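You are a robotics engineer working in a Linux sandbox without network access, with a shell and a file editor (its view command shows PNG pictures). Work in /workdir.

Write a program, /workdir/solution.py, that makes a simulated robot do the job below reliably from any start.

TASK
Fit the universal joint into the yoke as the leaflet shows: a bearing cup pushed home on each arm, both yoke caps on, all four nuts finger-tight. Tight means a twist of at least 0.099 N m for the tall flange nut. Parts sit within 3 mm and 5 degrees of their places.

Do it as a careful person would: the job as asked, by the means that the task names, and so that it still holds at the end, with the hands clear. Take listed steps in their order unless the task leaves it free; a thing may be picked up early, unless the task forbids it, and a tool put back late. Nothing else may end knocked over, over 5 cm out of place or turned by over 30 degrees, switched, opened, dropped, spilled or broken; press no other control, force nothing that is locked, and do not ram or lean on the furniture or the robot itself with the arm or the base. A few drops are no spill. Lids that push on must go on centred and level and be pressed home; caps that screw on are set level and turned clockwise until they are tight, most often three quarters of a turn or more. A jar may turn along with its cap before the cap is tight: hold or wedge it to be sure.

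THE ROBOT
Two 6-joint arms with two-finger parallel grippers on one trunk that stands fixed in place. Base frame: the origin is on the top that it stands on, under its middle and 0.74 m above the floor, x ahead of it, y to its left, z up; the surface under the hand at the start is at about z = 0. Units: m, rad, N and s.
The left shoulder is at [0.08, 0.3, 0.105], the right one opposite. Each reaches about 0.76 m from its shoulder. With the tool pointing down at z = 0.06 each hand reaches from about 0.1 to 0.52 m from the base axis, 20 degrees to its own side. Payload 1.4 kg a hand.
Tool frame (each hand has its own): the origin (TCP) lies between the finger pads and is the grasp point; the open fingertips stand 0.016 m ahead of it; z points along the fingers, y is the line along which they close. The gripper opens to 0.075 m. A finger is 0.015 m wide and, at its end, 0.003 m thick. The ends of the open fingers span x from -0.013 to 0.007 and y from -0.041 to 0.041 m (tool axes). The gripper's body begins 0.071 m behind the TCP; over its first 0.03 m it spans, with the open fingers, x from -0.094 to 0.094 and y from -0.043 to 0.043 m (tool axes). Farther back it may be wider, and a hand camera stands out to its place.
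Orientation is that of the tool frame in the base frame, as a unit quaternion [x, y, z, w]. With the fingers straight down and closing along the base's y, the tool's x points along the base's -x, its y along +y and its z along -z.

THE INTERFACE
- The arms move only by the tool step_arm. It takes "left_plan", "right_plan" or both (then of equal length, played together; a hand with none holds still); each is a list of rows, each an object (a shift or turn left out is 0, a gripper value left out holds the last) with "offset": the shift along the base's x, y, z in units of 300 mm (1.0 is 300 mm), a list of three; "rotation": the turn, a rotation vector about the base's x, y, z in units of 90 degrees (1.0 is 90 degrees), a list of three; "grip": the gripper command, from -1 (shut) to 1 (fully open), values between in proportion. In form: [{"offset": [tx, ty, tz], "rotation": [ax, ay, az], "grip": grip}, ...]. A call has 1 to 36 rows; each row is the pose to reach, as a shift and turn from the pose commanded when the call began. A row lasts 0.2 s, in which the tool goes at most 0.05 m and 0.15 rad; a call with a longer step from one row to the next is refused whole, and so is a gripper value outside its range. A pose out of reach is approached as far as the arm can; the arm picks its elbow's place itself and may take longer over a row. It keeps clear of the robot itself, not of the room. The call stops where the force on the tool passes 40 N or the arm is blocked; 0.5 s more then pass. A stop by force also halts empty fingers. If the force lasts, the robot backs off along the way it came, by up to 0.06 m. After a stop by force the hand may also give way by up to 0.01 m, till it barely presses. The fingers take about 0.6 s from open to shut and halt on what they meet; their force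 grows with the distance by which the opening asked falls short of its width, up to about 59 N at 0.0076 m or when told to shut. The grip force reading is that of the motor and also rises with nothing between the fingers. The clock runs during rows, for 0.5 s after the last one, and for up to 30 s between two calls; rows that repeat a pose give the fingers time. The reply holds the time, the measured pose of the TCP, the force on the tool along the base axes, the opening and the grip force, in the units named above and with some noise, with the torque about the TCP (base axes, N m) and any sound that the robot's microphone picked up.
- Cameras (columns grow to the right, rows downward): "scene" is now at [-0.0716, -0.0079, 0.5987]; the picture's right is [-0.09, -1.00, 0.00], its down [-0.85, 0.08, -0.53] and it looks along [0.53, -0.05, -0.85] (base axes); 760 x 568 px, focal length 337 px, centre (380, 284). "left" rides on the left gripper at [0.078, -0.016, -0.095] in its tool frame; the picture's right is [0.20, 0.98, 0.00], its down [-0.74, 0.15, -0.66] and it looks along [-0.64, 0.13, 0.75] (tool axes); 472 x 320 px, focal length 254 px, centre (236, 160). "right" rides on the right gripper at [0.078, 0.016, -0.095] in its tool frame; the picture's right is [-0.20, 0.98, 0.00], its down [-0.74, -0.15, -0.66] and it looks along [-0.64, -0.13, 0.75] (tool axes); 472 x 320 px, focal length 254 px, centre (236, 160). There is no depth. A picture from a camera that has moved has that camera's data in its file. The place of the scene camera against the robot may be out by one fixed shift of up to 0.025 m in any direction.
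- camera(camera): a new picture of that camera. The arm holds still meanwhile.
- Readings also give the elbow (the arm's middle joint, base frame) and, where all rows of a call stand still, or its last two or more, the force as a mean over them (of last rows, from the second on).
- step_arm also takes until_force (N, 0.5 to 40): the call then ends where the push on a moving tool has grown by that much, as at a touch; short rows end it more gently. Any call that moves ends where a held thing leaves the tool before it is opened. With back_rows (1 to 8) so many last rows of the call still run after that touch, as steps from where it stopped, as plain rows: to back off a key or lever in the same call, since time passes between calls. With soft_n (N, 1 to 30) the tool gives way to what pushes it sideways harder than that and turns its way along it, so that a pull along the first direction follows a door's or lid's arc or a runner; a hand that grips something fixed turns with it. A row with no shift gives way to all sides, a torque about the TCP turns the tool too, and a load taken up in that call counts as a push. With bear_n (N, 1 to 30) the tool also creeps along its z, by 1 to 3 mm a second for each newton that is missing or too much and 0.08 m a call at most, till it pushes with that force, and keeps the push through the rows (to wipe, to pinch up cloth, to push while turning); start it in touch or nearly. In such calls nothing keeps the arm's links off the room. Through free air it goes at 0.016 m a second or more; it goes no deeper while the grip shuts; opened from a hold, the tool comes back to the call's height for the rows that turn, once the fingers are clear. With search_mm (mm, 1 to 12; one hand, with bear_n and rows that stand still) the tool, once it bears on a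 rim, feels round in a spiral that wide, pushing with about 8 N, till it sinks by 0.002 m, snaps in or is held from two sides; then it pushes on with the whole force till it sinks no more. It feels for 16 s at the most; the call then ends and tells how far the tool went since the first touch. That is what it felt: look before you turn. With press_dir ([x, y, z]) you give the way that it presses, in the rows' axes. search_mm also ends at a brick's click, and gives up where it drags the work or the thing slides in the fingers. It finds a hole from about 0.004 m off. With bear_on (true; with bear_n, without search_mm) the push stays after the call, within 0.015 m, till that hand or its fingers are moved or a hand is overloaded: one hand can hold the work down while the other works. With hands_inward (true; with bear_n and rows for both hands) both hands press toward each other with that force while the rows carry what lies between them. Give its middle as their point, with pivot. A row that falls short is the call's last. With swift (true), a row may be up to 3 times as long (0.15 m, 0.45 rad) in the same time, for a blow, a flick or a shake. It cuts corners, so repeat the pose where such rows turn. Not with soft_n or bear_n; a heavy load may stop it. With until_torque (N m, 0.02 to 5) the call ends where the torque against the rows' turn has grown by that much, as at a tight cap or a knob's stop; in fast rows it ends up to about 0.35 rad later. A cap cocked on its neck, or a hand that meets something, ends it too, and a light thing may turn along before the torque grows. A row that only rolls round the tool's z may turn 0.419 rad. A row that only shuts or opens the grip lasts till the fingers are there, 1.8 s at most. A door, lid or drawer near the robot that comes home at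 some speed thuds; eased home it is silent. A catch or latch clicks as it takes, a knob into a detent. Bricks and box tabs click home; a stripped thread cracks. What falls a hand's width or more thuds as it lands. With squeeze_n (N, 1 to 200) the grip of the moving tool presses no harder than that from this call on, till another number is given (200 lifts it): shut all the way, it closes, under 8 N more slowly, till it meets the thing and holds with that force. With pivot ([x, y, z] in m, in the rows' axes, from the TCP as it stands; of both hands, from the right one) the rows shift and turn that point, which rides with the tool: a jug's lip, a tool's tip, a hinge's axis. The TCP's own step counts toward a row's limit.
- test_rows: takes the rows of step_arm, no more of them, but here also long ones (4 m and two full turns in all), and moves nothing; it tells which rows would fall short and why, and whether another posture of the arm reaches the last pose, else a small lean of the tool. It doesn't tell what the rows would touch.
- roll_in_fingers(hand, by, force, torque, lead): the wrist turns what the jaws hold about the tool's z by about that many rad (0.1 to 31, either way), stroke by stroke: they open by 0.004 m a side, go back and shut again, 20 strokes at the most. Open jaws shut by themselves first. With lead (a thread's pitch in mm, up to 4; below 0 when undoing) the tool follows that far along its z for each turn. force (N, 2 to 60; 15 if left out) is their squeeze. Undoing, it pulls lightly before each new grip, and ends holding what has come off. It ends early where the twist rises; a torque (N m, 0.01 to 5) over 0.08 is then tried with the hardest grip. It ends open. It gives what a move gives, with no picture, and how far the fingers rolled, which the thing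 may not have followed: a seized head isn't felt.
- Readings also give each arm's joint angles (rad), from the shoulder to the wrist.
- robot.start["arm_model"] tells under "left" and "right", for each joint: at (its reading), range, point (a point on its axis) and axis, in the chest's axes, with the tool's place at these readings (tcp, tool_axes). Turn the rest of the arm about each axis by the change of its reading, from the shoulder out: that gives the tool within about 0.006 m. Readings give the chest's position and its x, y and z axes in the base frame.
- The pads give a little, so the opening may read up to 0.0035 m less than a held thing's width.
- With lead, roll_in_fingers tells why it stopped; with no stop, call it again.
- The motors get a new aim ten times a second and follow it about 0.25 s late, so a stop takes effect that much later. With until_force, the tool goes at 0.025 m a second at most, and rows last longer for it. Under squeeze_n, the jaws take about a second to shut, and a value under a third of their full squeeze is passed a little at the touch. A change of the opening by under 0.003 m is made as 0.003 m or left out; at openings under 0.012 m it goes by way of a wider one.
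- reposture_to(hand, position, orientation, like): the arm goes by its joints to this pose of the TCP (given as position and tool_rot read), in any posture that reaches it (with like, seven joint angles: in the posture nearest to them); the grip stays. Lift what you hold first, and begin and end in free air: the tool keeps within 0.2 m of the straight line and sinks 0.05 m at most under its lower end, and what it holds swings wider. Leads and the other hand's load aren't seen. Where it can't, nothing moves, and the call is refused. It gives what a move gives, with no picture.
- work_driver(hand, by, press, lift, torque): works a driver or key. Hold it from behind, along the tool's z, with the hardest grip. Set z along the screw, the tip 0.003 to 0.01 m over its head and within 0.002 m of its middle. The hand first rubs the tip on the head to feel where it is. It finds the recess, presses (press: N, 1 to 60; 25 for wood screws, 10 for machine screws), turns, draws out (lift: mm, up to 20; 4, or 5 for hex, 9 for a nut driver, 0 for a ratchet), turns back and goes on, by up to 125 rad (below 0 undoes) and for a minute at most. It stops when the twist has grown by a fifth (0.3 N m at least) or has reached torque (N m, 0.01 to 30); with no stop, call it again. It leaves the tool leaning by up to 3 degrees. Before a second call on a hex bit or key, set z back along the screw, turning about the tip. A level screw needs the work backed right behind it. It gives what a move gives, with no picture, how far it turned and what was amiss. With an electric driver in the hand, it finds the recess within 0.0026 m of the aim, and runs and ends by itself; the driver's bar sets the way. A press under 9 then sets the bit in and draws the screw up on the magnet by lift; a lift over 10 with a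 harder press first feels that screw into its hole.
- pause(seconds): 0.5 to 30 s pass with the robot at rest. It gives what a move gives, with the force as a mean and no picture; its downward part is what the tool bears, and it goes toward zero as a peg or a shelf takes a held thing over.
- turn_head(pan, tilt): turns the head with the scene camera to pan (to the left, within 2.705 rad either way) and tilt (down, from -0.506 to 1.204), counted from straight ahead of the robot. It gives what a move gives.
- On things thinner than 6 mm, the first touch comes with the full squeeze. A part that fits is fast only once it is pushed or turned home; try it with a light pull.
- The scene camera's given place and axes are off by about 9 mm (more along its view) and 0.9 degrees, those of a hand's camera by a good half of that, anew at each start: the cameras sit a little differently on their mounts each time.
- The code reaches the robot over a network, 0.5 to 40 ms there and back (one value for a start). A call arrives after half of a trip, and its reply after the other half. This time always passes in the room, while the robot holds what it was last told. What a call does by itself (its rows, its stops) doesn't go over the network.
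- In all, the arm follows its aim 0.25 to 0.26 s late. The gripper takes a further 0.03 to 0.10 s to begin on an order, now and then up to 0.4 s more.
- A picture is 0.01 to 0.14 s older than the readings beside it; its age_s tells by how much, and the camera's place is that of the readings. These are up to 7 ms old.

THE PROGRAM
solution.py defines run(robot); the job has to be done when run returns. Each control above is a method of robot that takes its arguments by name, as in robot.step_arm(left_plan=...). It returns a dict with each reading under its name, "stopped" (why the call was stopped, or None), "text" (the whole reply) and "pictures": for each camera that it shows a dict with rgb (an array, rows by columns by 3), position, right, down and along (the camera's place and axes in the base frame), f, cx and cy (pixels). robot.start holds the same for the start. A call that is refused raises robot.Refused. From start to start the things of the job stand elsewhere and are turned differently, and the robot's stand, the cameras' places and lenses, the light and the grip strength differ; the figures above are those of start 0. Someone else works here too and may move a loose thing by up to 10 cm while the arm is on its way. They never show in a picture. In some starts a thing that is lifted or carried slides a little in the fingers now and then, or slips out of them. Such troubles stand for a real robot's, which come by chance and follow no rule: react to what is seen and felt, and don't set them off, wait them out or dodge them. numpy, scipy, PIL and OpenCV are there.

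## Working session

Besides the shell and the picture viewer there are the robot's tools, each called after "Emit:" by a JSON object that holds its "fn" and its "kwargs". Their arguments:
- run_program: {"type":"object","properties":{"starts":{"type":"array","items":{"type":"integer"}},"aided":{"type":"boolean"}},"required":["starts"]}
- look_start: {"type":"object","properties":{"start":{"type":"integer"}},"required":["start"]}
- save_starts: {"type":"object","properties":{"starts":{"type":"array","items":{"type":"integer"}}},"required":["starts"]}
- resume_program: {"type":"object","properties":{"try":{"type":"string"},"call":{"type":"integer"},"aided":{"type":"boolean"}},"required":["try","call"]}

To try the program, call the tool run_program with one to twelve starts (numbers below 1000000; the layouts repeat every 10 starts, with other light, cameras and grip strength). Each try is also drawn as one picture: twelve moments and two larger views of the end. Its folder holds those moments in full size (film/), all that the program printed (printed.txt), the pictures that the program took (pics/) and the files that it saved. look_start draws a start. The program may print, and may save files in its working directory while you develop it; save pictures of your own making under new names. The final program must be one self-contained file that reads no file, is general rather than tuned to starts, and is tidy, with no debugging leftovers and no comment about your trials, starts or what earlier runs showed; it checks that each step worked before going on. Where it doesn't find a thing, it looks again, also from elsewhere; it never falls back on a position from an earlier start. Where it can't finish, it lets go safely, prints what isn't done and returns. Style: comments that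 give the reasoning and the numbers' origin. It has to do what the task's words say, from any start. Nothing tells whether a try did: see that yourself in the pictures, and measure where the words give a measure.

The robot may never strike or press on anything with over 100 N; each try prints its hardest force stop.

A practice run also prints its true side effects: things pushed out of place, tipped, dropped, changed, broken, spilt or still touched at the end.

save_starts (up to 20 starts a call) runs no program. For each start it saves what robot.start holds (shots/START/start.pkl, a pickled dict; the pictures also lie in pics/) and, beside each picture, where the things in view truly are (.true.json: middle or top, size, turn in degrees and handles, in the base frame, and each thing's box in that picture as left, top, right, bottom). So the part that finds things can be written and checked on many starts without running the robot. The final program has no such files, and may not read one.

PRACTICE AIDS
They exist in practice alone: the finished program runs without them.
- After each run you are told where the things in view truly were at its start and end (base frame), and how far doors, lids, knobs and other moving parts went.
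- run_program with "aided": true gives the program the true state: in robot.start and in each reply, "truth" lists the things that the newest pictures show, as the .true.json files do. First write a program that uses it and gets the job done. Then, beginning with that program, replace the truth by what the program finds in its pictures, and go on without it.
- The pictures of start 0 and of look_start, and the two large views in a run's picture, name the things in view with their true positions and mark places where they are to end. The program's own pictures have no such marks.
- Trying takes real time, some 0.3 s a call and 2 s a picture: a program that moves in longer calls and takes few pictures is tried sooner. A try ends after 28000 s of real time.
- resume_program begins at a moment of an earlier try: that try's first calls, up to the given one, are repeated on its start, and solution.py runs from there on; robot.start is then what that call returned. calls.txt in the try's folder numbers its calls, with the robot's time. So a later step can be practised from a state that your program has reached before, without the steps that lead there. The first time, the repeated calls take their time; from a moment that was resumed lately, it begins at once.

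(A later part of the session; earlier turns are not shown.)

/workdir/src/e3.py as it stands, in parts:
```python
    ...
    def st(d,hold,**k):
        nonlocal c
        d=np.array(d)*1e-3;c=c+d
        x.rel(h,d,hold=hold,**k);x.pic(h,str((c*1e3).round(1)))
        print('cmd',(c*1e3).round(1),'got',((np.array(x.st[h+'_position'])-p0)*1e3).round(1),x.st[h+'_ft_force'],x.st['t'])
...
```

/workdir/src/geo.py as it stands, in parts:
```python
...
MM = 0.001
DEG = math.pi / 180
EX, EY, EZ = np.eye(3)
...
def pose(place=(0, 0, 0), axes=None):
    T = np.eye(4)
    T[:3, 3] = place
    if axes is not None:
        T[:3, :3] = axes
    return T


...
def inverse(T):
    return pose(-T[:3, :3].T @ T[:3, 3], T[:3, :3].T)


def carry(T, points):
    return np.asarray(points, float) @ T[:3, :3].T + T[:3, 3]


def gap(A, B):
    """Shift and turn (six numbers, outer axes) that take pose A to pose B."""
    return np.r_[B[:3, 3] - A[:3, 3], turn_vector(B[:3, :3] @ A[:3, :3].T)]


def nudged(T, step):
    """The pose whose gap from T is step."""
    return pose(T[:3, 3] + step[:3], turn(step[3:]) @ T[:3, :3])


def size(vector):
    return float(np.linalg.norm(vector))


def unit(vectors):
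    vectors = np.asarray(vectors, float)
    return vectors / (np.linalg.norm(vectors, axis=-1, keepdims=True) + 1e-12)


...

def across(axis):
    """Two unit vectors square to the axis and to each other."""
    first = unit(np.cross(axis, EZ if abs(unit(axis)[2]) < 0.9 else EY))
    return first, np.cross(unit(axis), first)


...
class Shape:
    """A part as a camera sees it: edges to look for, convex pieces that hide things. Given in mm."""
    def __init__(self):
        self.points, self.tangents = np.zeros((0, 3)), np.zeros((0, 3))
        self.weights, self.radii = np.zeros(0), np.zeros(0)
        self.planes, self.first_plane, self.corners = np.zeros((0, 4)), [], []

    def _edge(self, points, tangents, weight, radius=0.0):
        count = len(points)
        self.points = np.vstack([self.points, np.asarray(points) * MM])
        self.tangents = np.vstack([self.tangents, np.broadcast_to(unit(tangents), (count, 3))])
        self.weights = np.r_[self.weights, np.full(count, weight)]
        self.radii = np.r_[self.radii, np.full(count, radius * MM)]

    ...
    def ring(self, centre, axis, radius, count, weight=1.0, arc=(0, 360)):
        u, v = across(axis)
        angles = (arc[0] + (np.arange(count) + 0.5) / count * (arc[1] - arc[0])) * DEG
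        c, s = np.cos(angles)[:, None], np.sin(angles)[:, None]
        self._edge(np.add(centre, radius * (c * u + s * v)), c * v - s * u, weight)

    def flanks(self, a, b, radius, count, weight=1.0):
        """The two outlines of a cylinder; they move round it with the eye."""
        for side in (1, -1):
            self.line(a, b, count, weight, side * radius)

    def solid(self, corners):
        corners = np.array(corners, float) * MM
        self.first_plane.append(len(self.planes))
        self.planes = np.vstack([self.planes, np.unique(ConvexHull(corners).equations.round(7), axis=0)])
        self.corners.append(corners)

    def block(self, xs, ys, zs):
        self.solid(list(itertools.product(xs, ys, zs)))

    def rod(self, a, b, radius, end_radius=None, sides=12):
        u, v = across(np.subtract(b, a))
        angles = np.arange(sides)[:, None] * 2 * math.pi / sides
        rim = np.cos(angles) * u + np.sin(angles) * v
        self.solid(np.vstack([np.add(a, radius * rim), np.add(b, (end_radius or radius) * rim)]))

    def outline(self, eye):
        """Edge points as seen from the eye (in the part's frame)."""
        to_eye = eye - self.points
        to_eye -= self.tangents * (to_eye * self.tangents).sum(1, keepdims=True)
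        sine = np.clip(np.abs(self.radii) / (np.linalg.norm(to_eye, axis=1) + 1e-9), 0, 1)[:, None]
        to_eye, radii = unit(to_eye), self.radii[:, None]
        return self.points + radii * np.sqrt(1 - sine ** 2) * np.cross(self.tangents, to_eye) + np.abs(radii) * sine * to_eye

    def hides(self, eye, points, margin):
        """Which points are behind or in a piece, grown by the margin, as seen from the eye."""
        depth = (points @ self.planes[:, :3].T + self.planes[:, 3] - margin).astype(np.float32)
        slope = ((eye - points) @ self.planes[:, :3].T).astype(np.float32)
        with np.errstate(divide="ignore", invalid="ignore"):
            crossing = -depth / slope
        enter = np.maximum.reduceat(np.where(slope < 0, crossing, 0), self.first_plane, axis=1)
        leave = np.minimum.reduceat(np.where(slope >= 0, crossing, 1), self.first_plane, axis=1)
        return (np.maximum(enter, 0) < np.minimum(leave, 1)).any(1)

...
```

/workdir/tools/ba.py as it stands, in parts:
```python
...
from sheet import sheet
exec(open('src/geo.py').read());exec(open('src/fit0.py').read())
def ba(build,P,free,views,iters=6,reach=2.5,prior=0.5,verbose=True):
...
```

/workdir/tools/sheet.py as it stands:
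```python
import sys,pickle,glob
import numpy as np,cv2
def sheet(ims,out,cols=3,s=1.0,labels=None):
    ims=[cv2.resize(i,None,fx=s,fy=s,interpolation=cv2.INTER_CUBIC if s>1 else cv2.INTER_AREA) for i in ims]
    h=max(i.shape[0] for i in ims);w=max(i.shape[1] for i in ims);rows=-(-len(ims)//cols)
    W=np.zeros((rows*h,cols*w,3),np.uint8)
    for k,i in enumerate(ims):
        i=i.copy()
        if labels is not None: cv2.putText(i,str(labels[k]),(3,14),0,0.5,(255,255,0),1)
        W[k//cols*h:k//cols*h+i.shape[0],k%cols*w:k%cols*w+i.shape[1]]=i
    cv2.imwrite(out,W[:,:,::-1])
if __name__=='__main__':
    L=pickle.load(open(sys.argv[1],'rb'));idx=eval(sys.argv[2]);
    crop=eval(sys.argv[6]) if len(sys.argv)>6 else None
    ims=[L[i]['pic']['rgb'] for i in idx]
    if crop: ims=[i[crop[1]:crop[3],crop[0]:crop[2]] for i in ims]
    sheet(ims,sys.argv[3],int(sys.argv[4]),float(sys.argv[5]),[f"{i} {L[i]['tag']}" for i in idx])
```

```bash
cd /workdir; python3 - <<'E'
s=open('src/geo.py').read()
s=s.replace('''        self.planes, self.first_plane, self.corners = np.zeros((0, 4)), [], []
''','''        self.planes, self.first_plane, self.corners = np.zeros((0, 4)), [], []
        self.spots, self.spot_colours = np.zeros((0, 3)), []
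''')
s=s.replace('''    def solid(self, corners):''','''    def paint(self, colour, spots):
        """Points of the surface that have a telling colour."""
        self.spots = np.vstack([self.spots, np.array(spots, float) * MM])
        self.spot_colours += [colour] * len(spots)

    def solid(self, corners):''')
s=s.replace('''        u, v = across(axis)
        angles = (arc[0] + (np.arange(count) + 0.5) / count * (arc[1] - arc[0])) * DEG
        c, s = np.cos(angles)[:, None], np.sin(angles)[:, None]
        self._edge(np.add(centre, radius * (c * u + s * v)), c * v - s * u, weight)
''','''        points = circle(centre, axis, radius, count, arc)
        self._edge(points, np.cross(axis, points - centre), weight)
''')
s=s.replace('''        u, v = across(np.subtract(b, a))
        angles = np.arange(sides)[:, None] * 2 * math.pi / sides
        rim = np.cos(angles) * u + np.sin(angles) * v
        self.solid(np.vstack([np.add(a, radius * rim), np.add(b, (end_radius or radius) * rim)]))
''','''        axis = np.subtract(b, a)
        self.solid(np.vstack([circle(a, axis, radius, sides), circle(b, axis, end_radius or radius, sides)]))
''')
s=s.replace('''def across(axis):
    """Two unit vectors square to the axis and to each other."""
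    first = unit(np.cross(axis, EZ if abs(unit(axis)[2]) < 0.9 else EY))
    return first, np.cross(unit(axis), first)
''','''def circle(centre, axis, radius, count, arc=(0, 360)):
    """Points round an axis. Round a level axis the arc from 0 to 180 degrees is the lower half."""
    u = unit(np.cross(axis, EZ if abs(unit(axis)[2]) < 0.9 else EY))
    angles = (arc[0] + (np.arange(count)[:, None] + 0.5) / count * (arc[1] - arc[0])) * DEG
    return np.add(centre, radius * (np.cos(angles) * u + np.sin(angles) * np.cross(unit(axis), u)))


def grid(*axes):
    return np.array(list(itertools.product(*axes)), float)


def belief(shift_mm, turn_deg, axes=np.eye(3)):
    """How firmly a pose is known (inverse covariance), from its spreads along and about the axes."""
    spreads = np.r_[np.ones(3) * shift_mm * MM, np.ones(3) * turn_deg * DEG]
    both = np.kron(np.eye(2), axes)
    return both @ np.diag(spreads ** -2.0) @ both.T
''')
s=s.replace("self.solid(list(itertools.product(xs, ys, zs)))","self.solid(grid(xs, ys, zs))")
s=s.replace('''        depth = (points @ self.planes[:, :3].T + self.planes[:, 3] - margin).astype(np.float32)''','''        if not len(points):
            return np.zeros(0, bool)
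        depth = (points @ self.planes[:, :3].T + self.planes[:, 3] - margin).astype(np.float32)''')
open('src/geo.py','w').write(s)
E
cat > src/parts.py <<'E'


# The measures below (mm) are those of the kit and of the gripper, taken from close pictures.
# The yoke's frame: origin on the bench under its middle, x from saddle to saddle, z up.
AXIS_HEIGHT = 68        # top of the saddles, and the height of the seated spider's arms
STUD_X, STUD_Y, STUD_TOP = 33, 23, 99
PLATE_TOP, BOARD_TOP = 10, 8
ARM_END = 38.5          # half the spider's span
CUP_HALF, CUP_RADIUS = 8.2, 13.5
CAP_HEIGHT, NUT_HEIGHT = 19, 13
FINGER_TIP = 16         # ahead of the TCP


def yoke_shape():
    s, top = Shape(), AXIS_HEIGHT
    s.block((-70, 70), (-52, 52), (0, PLATE_TOP))
    s.rod((0, 0, PLATE_TOP), (0, 0, 32), 24)
    s.block((-40.5, 40.5), (-32.5, 32.5), (34, 44))
    s.rod((0, 0, top - 15.7), (0, 0, top - 12.5), 22.6, sides=24)
    s.ring((0, 0, top - 12.5), EZ, 22.6, 48)
    s.ring((0, 0, top - 15.7), EZ, 22.6, 48)
    s.paint("yellow", np.vstack([circle((0, 0, top - 12.5), EZ, r, 12) for r in (8, 18)]))
    s.paint("blue", np.vstack([grid((-64, -48, 48, 64), (-20, 0, 20), [PLATE_TOP]),
                               grid((-36, -12, 12, 36), (-45, 45), [PLATE_TOP])]))
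    for a in (1, -1):
        s.line((-69.7, a * 51.8, 10.6), (69.7, a * 51.8, 10.6), 24)
        s.line((a * 69.7, -51.8, 10.6), (a * 69.7, 51.8, 10.6), 18)
        s.line((-40, a * 32.7, 36), (40, a * 32.7, 36), 14, 0.4)
        s.line((a * 40.7, -32, 36), (a * 40.7, 32, 36), 12, 0.4)
        s.block((a * 25, a * 41), (-32.8, 32.8), (44, top - 14))
        for x in (25, 41):
            s.ring((a * x, 0, top), EX, 14, 14, arc=(10, 170))
        for b in (1, -1):
            foot, head = (a * STUD_X, b * STUD_Y, top), (a * STUD_X, b * STUD_Y, STUD_TOP - 1)
            s.rod(foot, head, 4)
            s.flanks(foot, head, 4, 10)
            s.ring(foot, EZ, 4, 10)
            s.ring(head + EZ, EZ, 3, 10)
            s.paint("bright", np.linspace(foot, head, 5)[1:] - 4 * EY * 0)
            pin = np.array([a * 14.55, b * 14.55, top - 12.5])
            s.rod(pin, pin + 9 * EZ, 2.6, sides=8)
            s.flanks(pin, pin + 5 * EZ, 2.6, 2, 0.5)
            s.rod((a * 56, b * 38, PLATE_TOP), (a * 56, b * 38, 17), 7.5, sides=8)
            s.ring((a * 56, b * 38, 13), EZ, 8.3, 14, 0.5)
            s.paint("bright", [(a * 56, b * 38, 17)])
            s.block((a * 25, a * 41), (b * 14, b * 32.8), (44, top))
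            s.solid([(a * x, b * y, top - z) for x in (25, 41) for y, z in ((3, 14), (14, 14), (14, 4))])
            s.paint("brown", grid((a * 27, a * 39), (b * 16.5, b * 30), [top]))
            for x in (25, 41):
                s.line((a * x, b * 14, top), (a * x, b * 32.8, top), 6)
                s.line((a * x, b * 32.8, 44), (a * x, b * 32.8, top), 7)
            for y in (14, 32.8):
                s.line((a * 25, b * y, top), (a * 41, b * y, top), 5)
    return s


def spider_shape():
    s = Shape()
    s.rod(-9.5 * EZ, 9.5 * EZ, 17, sides=16)
    for face in (EZ, -EZ):
        s.rod(9.5 * face, 12 * face, 17, 14.5, sides=16)
        s.ring(12 * face, EZ, 14.5, 28, 0.5)
        s.ring(9.5 * face, EZ, 17, 28)
        s.paint("dull", np.vstack([circle(12 * face, EZ, r, 8) for r in (5, 11)]))
    for arm in (EX, -EX, EY, -EY):
        s.rod(12 * arm, 24 * arm, 10)
        s.rod(24 * arm, (ARM_END - 1.6) * arm, 8)
        s.flanks(16 * arm, 24 * arm, 10, 3)
        s.flanks(24 * arm, (ARM_END - 1.6) * arm, 8, 5)
        s.ring(24 * arm, arm, 10, 16, 0.5)
        s.ring(24 * arm, arm, 8, 16)
        s.ring((ARM_END - 1.6) * arm, arm, 8, 14, 0.5)
        s.ring(ARM_END * arm, arm, 6.6, 14)
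        s.paint("dull", circle(21 * arm, arm, 10, 8))
        s.paint("bright", np.vstack([circle(x * arm, arm, 8, 10) for x in (27, 33)]))
    return s


def cup_shape():
    """The mouth, with its black seal, faces +x."""
    s, end, seal = Shape(), CUP_HALF * EX, (CUP_HALF - 2.6) * EX
    s.rod(-end, seal, CUP_RADIUS, sides=20)
    s.rod(seal, end, 13, sides=20)
    s.flanks(-end, seal, CUP_RADIUS, 7)
    s.ring(-end, EX, CUP_RADIUS, 36)
    s.ring(seal, EX, CUP_RADIUS, 36)
    s.ring(end, EX, 13, 36)
    s.paint("dark", np.vstack([circle((seal + end) / 2, EX, 13, 24), circle(end, EX, 11, 12)]))
    s.paint("bright", np.vstack([circle(x * EX, EX, CUP_RADIUS, 16) for x in (-5, 2)]))
    return s


def cap_shape():
    """The origin lies in the middle of the block; the arch opens to -z."""
    s, h = Shape(), CAP_HEIGHT / 2
    s.block((-33, 33), (-8, 8), (14 - h, h))
    s.paint("dark", np.vstack([grid(np.linspace(-30, 30, 11), (-5, 5), [h]), grid((-29, -18, 18, 29), (-5, 5), [-h]),
                               grid((-29, -18, 18, 29), (-8, 8), (-5, 5))]))
    for a in (1, -1):
        s.block((a * 14, a * 33), (-8, 8), (-h, h))
        s.solid([(a * x, y, z - h) for y in (-8, 8) for x, z in ((3, 14), (14, 14), (14, 4))])
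        s.line((-33, a * 7.9, h), (33, a * 7.9, h), 24)
        s.ring((0, a * 7.9, -h), EY, 14, 16, arc=(190, 350))
        for z in (-h, h):
            s.line((a * 33, -8, z), (a * 33, 8, z), 6)
            s.ring((a * STUD_Y, 0, z), EZ, 4.35, 16)
        for b in (1, -1):
            s.line((a * 33, b * 7.9, -h), (a * 33, b * 7.9, h), 6)
            s.line((a * 14, b * 7.9, -h), (a * 33, b * 7.9, -h), 6)
    return s


def nut_shape():
    """The origin lies at half height; the flange is at -z and two flats face along y."""
    s, h = Shape(), NUT_HEIGHT / 2
    corners = [7.45 * np.array([math.cos(k * 60 * DEG), math.sin(k * 60 * DEG), 0]) for k in range(7)]
    s.rod(-h * EZ, (1 - h) * EZ, 8.2)
    s.solid([corner + z * EZ for corner in corners for z in (1 - h, h)])
    s.ring(h * EZ, EZ, 4, 20)
    s.ring(-h * EZ, EZ, 4, 20)
    s.ring((0.7 - h) * EZ, EZ, 8.2, 28)
    for a, b in zip(corners, corners[1:]):
        s.line(a + h * EZ, b + h * EZ, 4)
        s.line(a + (2 - h) * EZ, a + h * EZ, 4, 0.5)
        s.paint("grey", [(a + b) / 2 + z * EZ for z in (-1, 3)])
    for z in (-h, h):
        s.paint("grey", circle(z * EZ, EZ, 5.4, 12))
        s.paint("dull", circle(z * EZ, EZ, 1.8, 8))
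    return s


# A finger's sections from the tip back: z, front x, back x, inner face's y, outer face's y.
FINGER_SECTIONS = ((16, 6.9, -3.8, 0.1, 2.8), (6, 7.1, -13.3, 0.1, 4.6), (-4, 7.0, -22, 0.4, 6.3),
                   (-17, 7.5, -33.7, 1.2, 9.4), (-32, 7.5, -47.4, 2.2, 16), (-48, 7.4, -61.6, 3.1, 22.6))


def finger_shape(side):
    """One finger in the tool's frame, as it stands when the gripper is shut."""
    s = Shape()
    sections = [np.array([(front, side * inner, z), (front, side * outer, z), (back, side * inner, z),
                          (back, side * (0.4 * inner + 0.6 * outer), z)])
                for z, front, back, inner, outer in FINGER_SECTIONS]
    s.line(sections[0][0], sections[0][1], 2, 2)
    s.line(sections[0][0], sections[0][2], 4)
    for a, b in zip(sections, sections[1:]):
        s.solid(np.vstack([a, b]))
        s.line(a[1], b[1], 7)
        s.line(a[2], b[2], 7)
        s.paint("dull", [(a + b).mean(0) / 2 * [0, 1, 1] + 7.6 * EX])
    s.block((-94, 8), (side * 3, side * 25), (-72, -48))
    return s


YOKE, SPIDER, CUP, CAP, NUT = yoke_shape(), spider_shape(), cup_shape(), cap_shape(), nut_shape()
FINGERS = {side: finger_shape(side) for side in (1, -1)}
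E
cat > src/vision.py <<'E'


# ---------------------------------------------------------------- pictures

# Tints as (log red/blue, log green/the other two), counted from the bench's green: that takes
# out each camera's colour cast, and being ratios they do not change in a shadow.
TINTS = {"green": (0, 0), "wood": (0.52, -0.13), "yellow": (1.53, 0.32), "blue": (-0.45, -0.13),
         "brown": (0.45, -0.23), "grey": (0.12, -0.18)}


class Match:
    """A shape's pose in a picture, the share of its edges that were found, and how firm the pose is."""

    def __init__(self, place, share, count, firmness):
        self.place, self.share, self.count, self.firmness = place, share, count, firmness


class Picture:
    def __init__(self, shot, bench_tint=None):
        self.smooth = cv2.GaussianBlur(shot["rgb"].astype(np.float32), (0, 0), 0.6)
        self.f, self.centre = shot["f"], np.array([shot["cx"], shot["cy"]]) - 0.5
        self.extent = np.array(self.smooth.shape[1::-1])
        u, _, v = np.linalg.svd(np.array([shot["right"], shot["down"], shot["along"]]).T)
        self.told = pose(shot["position"], u @ v)
        self.camera = self.told
        self.in_front = []      # (shape, pose in the camera's frame) of the camera's own fingers
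        logs = np.log(self.smooth + 4)
        tint = np.dstack([logs[..., 0] - logs[..., 2], logs[..., 1] - (logs[..., 0] + logs[..., 2]) / 2])
        self.light = self.smooth.mean(2)
        bench = (tint[..., 1] > 0.13) & (np.abs(tint[..., 0] + 0.05) < 0.3) & (self.light > 40)
        if bench.mean() > 0.1:
            bench_tint = (np.median(tint[bench], axis=0), float(np.median(self.light[bench])))
        self.bench_tint = bench_tint or (np.array([-0.05, 0.19]), 90.0)
        self.tint = (tint - self.bench_tint[0]).astype(np.float32)
        self.light /= self.bench_tint[1]
        self._maps = {}

    def project(self, points):
        q = carry(inverse(self.camera), points)
        return q[..., :2] / np.maximum(q[..., 2:], 0.005) * self.f + self.centre

    def rays(self, pixels):
        flat = (np.asarray(pixels, float) - self.centre) / self.f
        return np.concatenate([flat, np.ones_like(flat[..., :1])], -1) @ self.camera[:3, :3].T

    def on_level(self, pixels, height):
        """Where the rays through these pixels meet a level plane."""
        rays = self.rays(pixels)
        return self.camera[:3, 3] + rays * (height - self.camera[2, 3]) / np.minimum(rays[..., 2:], -0.02)

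    def inside(self, pixels, border=3):
        return ((pixels > border) & (pixels < self.extent - 1 - border)).all(-1)

    def visible(self, points, others=()):
        """Which points are in the picture and behind neither the fingers nor the other things."""
        seen = self.inside(self.project(points)) & (carry(inverse(self.camera), points)[:, 2] > 0.02)
        for shape, place in [(s, self.camera @ T) for s, T in self.in_front] + list(others):
            back, index = inverse(place), np.flatnonzero(seen)
            seen[index] = ~shape.hides(carry(back, self.camera[:3, 3]), carry(back, points[index]), 0.6 * MM)
        return seen

    def trace(self, shape, place, others=()):
        """The visible edge points of a shape: weights, places, pixels and normals in the picture."""
        eye = carry(inverse(place), self.camera[:3, 3])
        local = shape.outline(eye)
        index = np.flatnonzero(~shape.hides(eye, local, -0.3 * MM))
        index = index[self.visible(carry(place, local[index]), others)]
        points = carry(place, local[index])
        pixels = self.project(points)
        along = self.project(points + 1e-4 * shape.tangents[index] @ place[:3, :3].T) - pixels
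        return shape.weights[index], points, pixels, unit(along[:, ::-1] * [1, -1])

    def nearest_edges(self, pixels, normals, reach):
        """For each point: how far along its normal a colour step lies (pixels), and how clear it is."""
        steps = np.arange(-reach - 1, reach + 1.01, 0.5)
        line = pixels[:, None] + steps[:, None] * normals[:, None]
        side = normals[:, None, ::-1] * [1, -1]
        colours = sum(cv2.remap(self.smooth, (line + k * side).astype(np.float32), None, cv2.INTER_CUBIC,
                                borderMode=cv2.BORDER_REPLICATE) for k in (-1, 0, 1)) / 3
        slope = np.linalg.norm(colours[:, 2:] - colours[:, :-2], axis=2)
        middle, steps = slope[:, 1:-1], steps[2:-2]
        clear = middle / (middle + 6 + 0.08 * colours[:, 2:-2].mean(2))
        peak = (middle > slope[:, :-2]) & (middle >= slope[:, 2:])
        merit = peak * clear * np.exp(-0.5 * (steps / (0.6 * reach)) ** 2)
        rows, k = np.arange(len(pixels)), merit.argmax(1)
        a, b, c = slope[rows, k], slope[rows, k + 1], slope[rows, k + 2]
        found = merit[rows, k] > 0
        return found * (steps[k] + 0.25 * (a - c) / np.minimum(a - 2 * b + c, -1e-6)), found * clear[rows, k]

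    def fit(self, pieces, start, expected, firmness, others=(), reaches=(4, 3, 2, 2)):
        """Move a rigid group of (shape, pose in the group) till its edges lie on the picture's.

        Beside the edges, the expected pose pulls with the given firmness.
        """
        place, seen, share, count = start, np.zeros((6, 6)), 0.0, 0
        for reach in reaches:
            placed = [(shape, place @ T) for shape, T in pieces]
            traces = [self.trace(*one, placed[:k] + placed[k + 1:] + list(others)) for k, one in enumerate(placed)]
            weights, points, pixels, normals = (np.concatenate(column) for column in zip(*traces))
            if len(points) < 12:
                return Match(start, 0.0, 0, np.zeros((6, 6)))
            offsets, clear = self.nearest_edges(pixels, normals, reach)
            q = carry(inverse(self.camera), points)
            push = (np.c_[normals, -(normals * q[:, :2]).sum(1) / q[:, 2]] * self.f / q[:, 2:]) @ self.camera[:3, :3].T
            slopes = np.c_[push, np.cross(points - place[:3, 3], push)]
            step, pull = np.zeros(6), firmness @ gap(place, expected)
            for _ in range(5):
                left = offsets - slopes @ step
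                trust = weights * clear ** 2 / (1 + (left / (0.2 * reach)) ** 2) / (0.25 * reach) ** 2
                seen = slopes.T @ (slopes * trust[:, None])
                step = np.linalg.solve(seen + firmness, slopes.T @ (trust * offsets) + pull)
            place, count = nudged(place, step), len(points)
            share = float(np.average((np.abs(left) < 0.8) & (clear > 0.2), weights=weights))
        return Match(place, share, count, seen)

    def like(self, name, slack=1.0):
        """From 1 to 0: how near each pixel's tint is to a named one."""
        a, b = TINTS[name]
        spread = slack * (0.09 + 0.25 * abs(a)), slack * (0.055 + 0.2 * abs(b))
        return np.exp(-0.5 * (((self.tint[..., 0] - a) / spread[0]) ** 2 + ((self.tint[..., 1] - b) / spread[1]) ** 2))

    def map(self, name):
        """From 1 to below 0: how well each pixel suits a colour, or an edge in one of 8 directions."""
        if name not in self._maps:
            if name in range(8):
                gx, gy = (cv2.Sobel(self.smooth, cv2.CV_32F, *d) / 8 for d in ((1, 0), (0, 1)))
                xx, xy, yy = (gx * gx).sum(2), (gx * gy).sum(2), (gy * gy).sum(2)
                slope, angle = np.sqrt(xx + yy), 0.5 * np.arctan2(2 * xy, xx - yy)
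                clear = slope / (slope + 6 + 0.08 * self.smooth.mean(2))
                for k in range(8):      # 0.27 is the mean of the eighth power of a cosine
                    aligned = clear * (np.cos(angle - k * math.pi / 8) ** 8 - 0.27)
                    self._maps[k] = cv2.GaussianBlur(aligned.astype(np.float32), (0, 0), 0.8)
                return self._maps[name]
            if name == "ground":
                value = np.max([self.like(n) for n in ("green", "wood", "blue")], 0) * np.clip(self.light / 0.3, 0, 1)
            elif name == "dark":
                value = np.clip((0.65 - self.light) / 0.25, 0, 1) * self.like("grey", 2.2)
            elif name == "dull":
                value = np.clip((1.15 - self.light) / 0.4, 0, 1) * self.like("grey", 1.3)
            elif name == "bright":
                value = np.clip((self.light - 0.7) / 0.5, 0, 1) * self.like("grey", 1.6) * (1 - self.like("green"))
            else:
                value = self.like(name)
            self._maps[name] = (value - 0.5).astype(np.float32)
        return self._maps[name]

    def template(self, pieces, place, others=(), alone=False):
        """What the picture should show of a group: (map, pixel, weight), the weights adding up to 1 or 2.

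        Alone: bench, board or plate should show all round it.
        """
        placed = [(shape, place @ T) for shape, T in pieces]
        edges, colours, rim = [], [], []
        for k, (shape, T) in enumerate(placed):
            rest = placed[:k] + placed[k + 1:] + list(others)
            weights, points, pixels, normals = self.trace(shape, T, rest)
            directions = np.round(np.arctan2(normals[:, 1], normals[:, 0]) / (math.pi / 8)).astype(int) % 8
            edges += zip(directions.tolist(), pixels, weights)
            eye = carry(inverse(T), self.camera[:3, 3])
            spots = carry(T, shape.spots)
            seen = ~shape.hides(eye, shape.spots + 0.3 * MM * unit(eye - shape.spots), -0.2 * MM) & self.visible(spots, rest)
            colours += [(name, pixel, 1.0) for name, pixel, ok in zip(shape.spot_colours, self.project(spots), seen) if ok]
            if alone and len(points):
                beside = np.vstack([pixels[::3] + way * 3 * normals[::3] for way in (1, -1)])
                far = self.camera[:3, 3] + unit(self.rays(beside)) * (size(eye) + 0.05)
                free = ~shape.hides(eye, carry(inverse(T), far), 2 * size(eye) / self.f) & self.visible(far, rest)
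                rim += [("ground", pixel, 1.0) for pixel in beside[free]]
        if len(edges) < 12:
            return []
        return [(name, pixel, share * weight / sum(entry[2] for entry in group))
                for group, share in ((edges, 1.0), (colours, 0.35), (rim, 0.2)) for name, pixel, weight in group]

    def slide(self, template, radius):
        """The best score of a template within so many pixels of where it is, and the shift to there."""
        span = 2 * radius + 1
        scores, padded = np.zeros((span, span), np.float32), {}
        for name, pixel, weight in template:
            if name not in padded:
                padded[name] = np.pad(self.map(name), radius)
            x, y = int(pixel[0] + 0.5), int(pixel[1] + 0.5)
            scores += np.float32(weight) * padded[name][y:y + span, x:x + span]
        y, x = np.unravel_index(scores.argmax(), scores.shape)
        return float(scores[y, x]), np.array([x - radius, y - radius])

    def search(self, pieces, places, radius, others=(), alone=False, level=True):
        """Slide a group about each of the places; (score, pose), best first.

        Level: it keeps its height, else its distance from the camera.
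        """
        results = []
        for place in places:
            template = self.template(pieces, place, others, alone)
            if template:
                score, shift = self.slide(template, radius)
                middle = np.mean([pixel for _, pixel, _ in template], axis=0)
                if level:
                    moved = np.diff(self.on_level([middle, middle + shift], place[2, 3]), axis=0)[0]
                else:
                    moved = np.diff(self.rays([middle, middle + shift]), axis=0)[0] * carry(inverse(self.camera), place[:3, 3])[2]
                results.append((score, pose(moved) @ place))
        return sorted(results, key=lambda result: -result[0])


def single(shape):
    return [(shape, np.eye(4))]
E
cat > src/dbg.py <<'E'


import pickle as _pk
def draw(pic,items,s=3,crop=None,rgb=None):
    im=cv2.resize(np.clip(pic.smooth,0,255).astype(np.uint8) if rgb is None else rgb,None,fx=s,fy=s,interpolation=cv2.INTER_CUBIC)
    cols=[(255,0,255),(0,255,255),(255,255,0),(255,80,0),(0,255,0)]
    for k,(shape,T) in enumerate(items):
        w,q,pixels,normals=pic.trace(shape,T,items[:k]+items[k+1:])
        for p,n in zip(pixels,normals):
            t=n[::-1]*[1,-1]*0.7
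            a,b=((p+0.5-t)*s-0.5)*16,((p+0.5+t)*s-0.5)*16
            cv2.line(im,tuple(int(v) for v in a),tuple(int(v) for v in b),cols[k%5],1,cv2.LINE_AA,4)
    if crop: im=im[int(crop[1]*s):int(crop[3]*s),int(crop[0]*s):int(crop[2]*s)]
    return im
SC=np.array([1e3]*3+[180/np.pi]*3)
def fmt(v,n=1): return '['+' '.join(f'{x:.{n}f}' for x in np.ravel(v))+']'
def g6(A,B): return fmt(gap(A,B)*SC)
def p6(T): return g6(np.eye(4),T)
E
cat > tools/env.py <<'E'
import sys,pickle,json,time,glob;sys.path.insert(0,'/workdir/tools')
from sheet import sheet
import os
for _m in ('geo','parts','vision','arm','dbg'):
    if os.path.exists(f'/workdir/src/{_m}.py'): exec(compile(open(f'/workdir/src/{_m}.py').read(),f'/workdir/src/{_m}.py','exec'))
np.set_printoptions(linewidth=200,suppress=True)
E
cat > tools/f2.py <<'E'
exec(open('tools/env.py').read())
def tool(st,h): return pose(st[h+'_position'],Rotation.from_quat(st[h+'_tool_rot']).as_matrix())
E=[];bad=[]
t0=time.time()
for i in range(40):
    s=pickle.load(open(f'shots/{i}/start.pkl','rb'))
    for h in('left','right'):
        pic=Picture(s['pictures'][h]);H=tool(s,h);w=s[h+'_grip_width']
        pieces=[(FINGERS[a],pose([0,a*w/2,0])) for a in(1,-1)]
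        res=pic.search(pieces,[pose(pic.camera[:3,2]*d*MM)@H for d in(-12,-8,-4,0,4,8,12)],26,level=False)
        m=max((pic.fit(pieces,T,H,belief(4,0.3),reaches=(6,4,3,2,2)) for _,T in res[:4]),key=lambda m:m.share)
        e=gap(inverse(H)@pic.told,inverse(m.place)@pic.told)*SC
        if m.share<0.85:print(i,h,round(m.share,2),fmt(e))
        else:E.append(e)
E=np.array(E);print(len(E),E.mean(0).round(2),E.std(0).round(2),np.abs(E).max(0).round(1),time.time()-t0)
E
python3 tools/f2.py
```

```text
80 [ 1.24 -0.1   1.29 -0.03  0.04 -0.03] [4.3  3.3  4.25 0.27 0.25 0.22] [13.3 10.2 16.1  0.7  0.6  0.5] 9.902191638946533
```

```bash
cd /workdir && ls -la . src tools && cat src/geo.py
```

```text
.:
total 52
drwxr-xr-x 10 agent agent 4096 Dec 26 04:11 .
drwxr-xr-x 22 root  root  4096 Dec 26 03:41 ..
drwxr-xr-x  2 agent agent 4096 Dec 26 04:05 __pycache__
drwxr-xr-x  2 agent agent 4096 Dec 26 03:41 pics
drwxr-xr-x  8 agent agent 4096 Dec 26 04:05 runs
drwxr-xr-x 42 agent agent 4096 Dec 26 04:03 shots
-rw-r--r--  1 agent agent 4140 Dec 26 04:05 solution.py
drwxr-xr-x  2 agent agent 4096 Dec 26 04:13 src
drwxr-xr-x  3 agent agent 4096 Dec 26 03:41 start0
drwxr-xr-x  2 agent agent 4096 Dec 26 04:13 tools
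drwxr-xr-x  2 agent agent 4096 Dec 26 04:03 v

src:
total 64
drwxr-xr-x  2 agent agent  4096 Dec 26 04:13 .
drwxr-xr-x 10 agent agent  4096 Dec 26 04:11 ..
-rw-r--r--  1 agent agent   882 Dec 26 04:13 dbg.py
-rw-r--r--  1 agent agent  1908 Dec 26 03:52 e1.py
-rw-r--r--  1 agent agent  1056 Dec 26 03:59 e2.py
-rw-r--r--  1 agent agent   729 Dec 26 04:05 e3.py
-rw-r--r--  1 agent agent  4898 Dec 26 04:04 fit0.py
-rw-r--r--  1 agent agent  6071 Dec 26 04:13 geo.py
-rw-r--r--  1 agent agent  7222 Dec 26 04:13 parts.py
-rw-r--r--  1 agent agent 11773 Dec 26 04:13 vision.py
-rw-r--r--  1 agent agent  3411 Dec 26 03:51 xlib.py

tools:
total 60
drwxr-xr-x  2 agent agent 4096 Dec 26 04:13 .
drwxr-xr-x 10 agent agent 4096 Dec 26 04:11 ..
-rw-r--r--  1 agent agent 1520 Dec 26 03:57 ba.py
-rw-r--r--  1 agent agent  722 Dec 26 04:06 c1.py
-rw-r--r--  1 agent agent  241 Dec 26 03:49 crop.py
-rw-r--r--  1 agent agent  331 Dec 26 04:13 env.py
-rw-r--r--  1 agent agent 4518 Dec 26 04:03 f1.py
-rw-r--r--  1 agent agent  867 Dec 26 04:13 f2.py
-rwxr-xr-x  1 agent agent  125 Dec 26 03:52 mk.sh
-rw-r--r--  1 agent agent 3249 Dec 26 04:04 p1.py
-rw-r--r--  1 agent agent  931 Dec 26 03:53 sheet.py
-rw-r--r--  1 agent agent 2911 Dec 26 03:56 tri.py
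-rw-r--r--  1 agent agent 2504 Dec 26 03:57 y1.py
-rw-r--r--  1 agent agent 1947 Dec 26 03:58 y2.py
import itertools
import math

import cv2
import numpy as np
from scipy.spatial import ConvexHull
from scipy.spatial.transform import Rotation

MM = 0.001
DEG = math.pi / 180
EX, EY, EZ = np.eye(3)


# ---------------------------------------------------------------- poses (4 x 4)

def turn(vector):
    return Rotation.from_rotvec(np.array(vector, float)).as_matrix()


def turn_vector(matrix):
    return Rotation.from_matrix(matrix).as_rotvec()


def pose(place=(0, 0, 0), axes=None):
    T = np.eye(4)
    T[:3, 3] = place
    if axes is not None:
        T[:3, :3] = axes
    return T


def spin(vector):
    return pose(axes=turn(vector))


def inverse(T):
    return pose(-T[:3, :3].T @ T[:3, 3], T[:3, :3].T)


def carry(T, points):
    return np.asarray(points, float) @ T[:3, :3].T + T[:3, 3]


def gap(A, B):
    """Shift and turn (six numbers, outer axes) that take pose A to pose B."""
    return np.r_[B[:3, 3] - A[:3, 3], turn_vector(B[:3, :3] @ A[:3, :3].T)]


def nudged(T, step):
    """The pose whose gap from T is step."""
    return pose(T[:3, 3] + step[:3], turn(step[3:]) @ T[:3, :3])


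def size(vector):
    return float(np.linalg.norm(vector))


def unit(vectors):
    vectors = np.asarray(vectors, float)
    return vectors / (np.linalg.norm(vectors, axis=-1, keepdims=True) + 1e-12)


def wrap(angle, period=2 * math.pi):
    return (angle + period / 2) % period - period / 2


def heading(vector):
    return math.atan2(vector[1], vector[0])


def circle(centre, axis, radius, count, arc=(0, 360)):
    """Points round an axis. Round a level axis the arc from 0 to 180 degrees is the lower half."""
    u = unit(np.cross(axis, EZ if abs(unit(axis)[2]) < 0.9 else EY))
    angles = (arc[0] + (np.arange(count)[:, None] + 0.5) / count * (arc[1] - arc[0])) * DEG
    return np.add(centre, radius * (np.cos(angles) * u + np.sin(angles) * np.cross(unit(axis), u)))


def grid(*axes):
    return np.array(list(itertools.product(*axes)), float)


def belief(shift_mm, turn_deg, axes=np.eye(3)):
    """How firmly a pose is known (inverse covariance), from its spreads along and about the axes."""
    spreads = np.r_[np.ones(3) * shift_mm * MM, np.ones(3) * turn_deg * DEG]
    both = np.kron(np.eye(2), axes)
    return both @ np.diag(spreads ** -2.0) @ both.T


# ---------------------------------------------------------------- shapes

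class Shape:
    """A part as a camera sees it: edges to look for, convex pieces that hide things. Given in mm."""

    def __init__(self):
        self.points, self.tangents = np.zeros((0, 3)), np.zeros((0, 3))
        self.weights, self.radii = np.zeros(0), np.zeros(0)
        self.planes, self.first_plane, self.corners = np.zeros((0, 4)), [], []
        self.spots, self.spot_colours = np.zeros((0, 3)), []

    def _edge(self, points, tangents, weight, radius=0.0):
        count = len(points)
        self.points = np.vstack([self.points, np.asarray(points) * MM])
        self.tangents = np.vstack([self.tangents, np.broadcast_to(unit(tangents), (count, 3))])
        self.weights = np.r_[self.weights, np.full(count, weight)]
        self.radii = np.r_[self.radii, np.full(count, radius * MM)]

    def line(self, a, b, count, weight=1.0, radius=0.0):
        a, b = np.array(a, float), np.array(b, float)
        self._edge(a + np.outer((np.arange(count) + 0.7) / (count + 0.4), b - a), b - a, weight, radius)

    def ring(self, centre, axis, radius, count, weight=1.0, arc=(0, 360)):
        points = circle(centre, axis, radius, count, arc)
        self._edge(points, np.cross(axis, points - centre), weight)

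    def flanks(self, a, b, radius, count, weight=1.0):
        """The two outlines of a cylinder; they move round it with the eye."""
        for side in (1, -1):
            self.line(a, b, count, weight, side * radius)

    def paint(self, colour, spots):
        """Points of the surface that have a telling colour."""
        self.spots = np.vstack([self.spots, np.array(spots, float) * MM])
        self.spot_colours += [colour] * len(spots)

    def solid(self, corners):
        corners = np.array(corners, float) * MM
        self.first_plane.append(len(self.planes))
        self.planes = np.vstack([self.planes, np.unique(ConvexHull(corners).equations.round(7), axis=0)])
        self.corners.append(corners)

    def block(self, xs, ys, zs):
        self.solid(grid(xs, ys, zs))

    def rod(self, a, b, radius, end_radius=None, sides=12):
        axis = np.subtract(b, a)
        self.solid(np.vstack([circle(a, axis, radius, sides), circle(b, axis, end_radius or radius, sides)]))

    def outline(self, eye):
        """Edge points as seen from the eye (in the part's frame)."""
        to_eye = eye - self.points
        to_eye -= self.tangents * (to_eye * self.tangents).sum(1, keepdims=True)
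        sine = np.clip(np.abs(self.radii) / (np.linalg.norm(to_eye, axis=1) + 1e-9), 0, 1)[:, None]
        to_eye, radii = unit(to_eye), self.radii[:, None]
        return self.points + radii * np.sqrt(1 - sine ** 2) * np.cross(self.tangents, to_eye) + np.abs(radii) * sine * to_eye

    def hides(self, eye, points, margin):
        """Which points are behind or in a piece, grown by the margin, as seen from the eye."""
        if not len(points):
            return np.zeros(0, bool)
        depth = (points @ self.planes[:, :3].T + self.planes[:, 3] - margin).astype(np.float32)
        slope = ((eye - points) @ self.planes[:, :3].T).astype(np.float32)
        with np.errstate(divide="ignore", invalid="ignore"):
            crossing = -depth / slope
        enter = np.maximum.reduceat(np.where(slope < 0, crossing, 0), self.first_plane, axis=1)
        leave = np.minimum.reduceat(np.where(slope >= 0, crossing, 1), self.first_plane, axis=1)
        return (np.maximum(enter, 0) < np.minimum(leave, 1)).any(1)

    def distance(self, points):
        """A lower bound of each point's distance from the part, below 0 inside it."""
        depth = points @ self.planes[:, :3].T + self.planes[:, 3]
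        return np.maximum.reduceat(depth, self.first_plane, axis=1).min(1)
```

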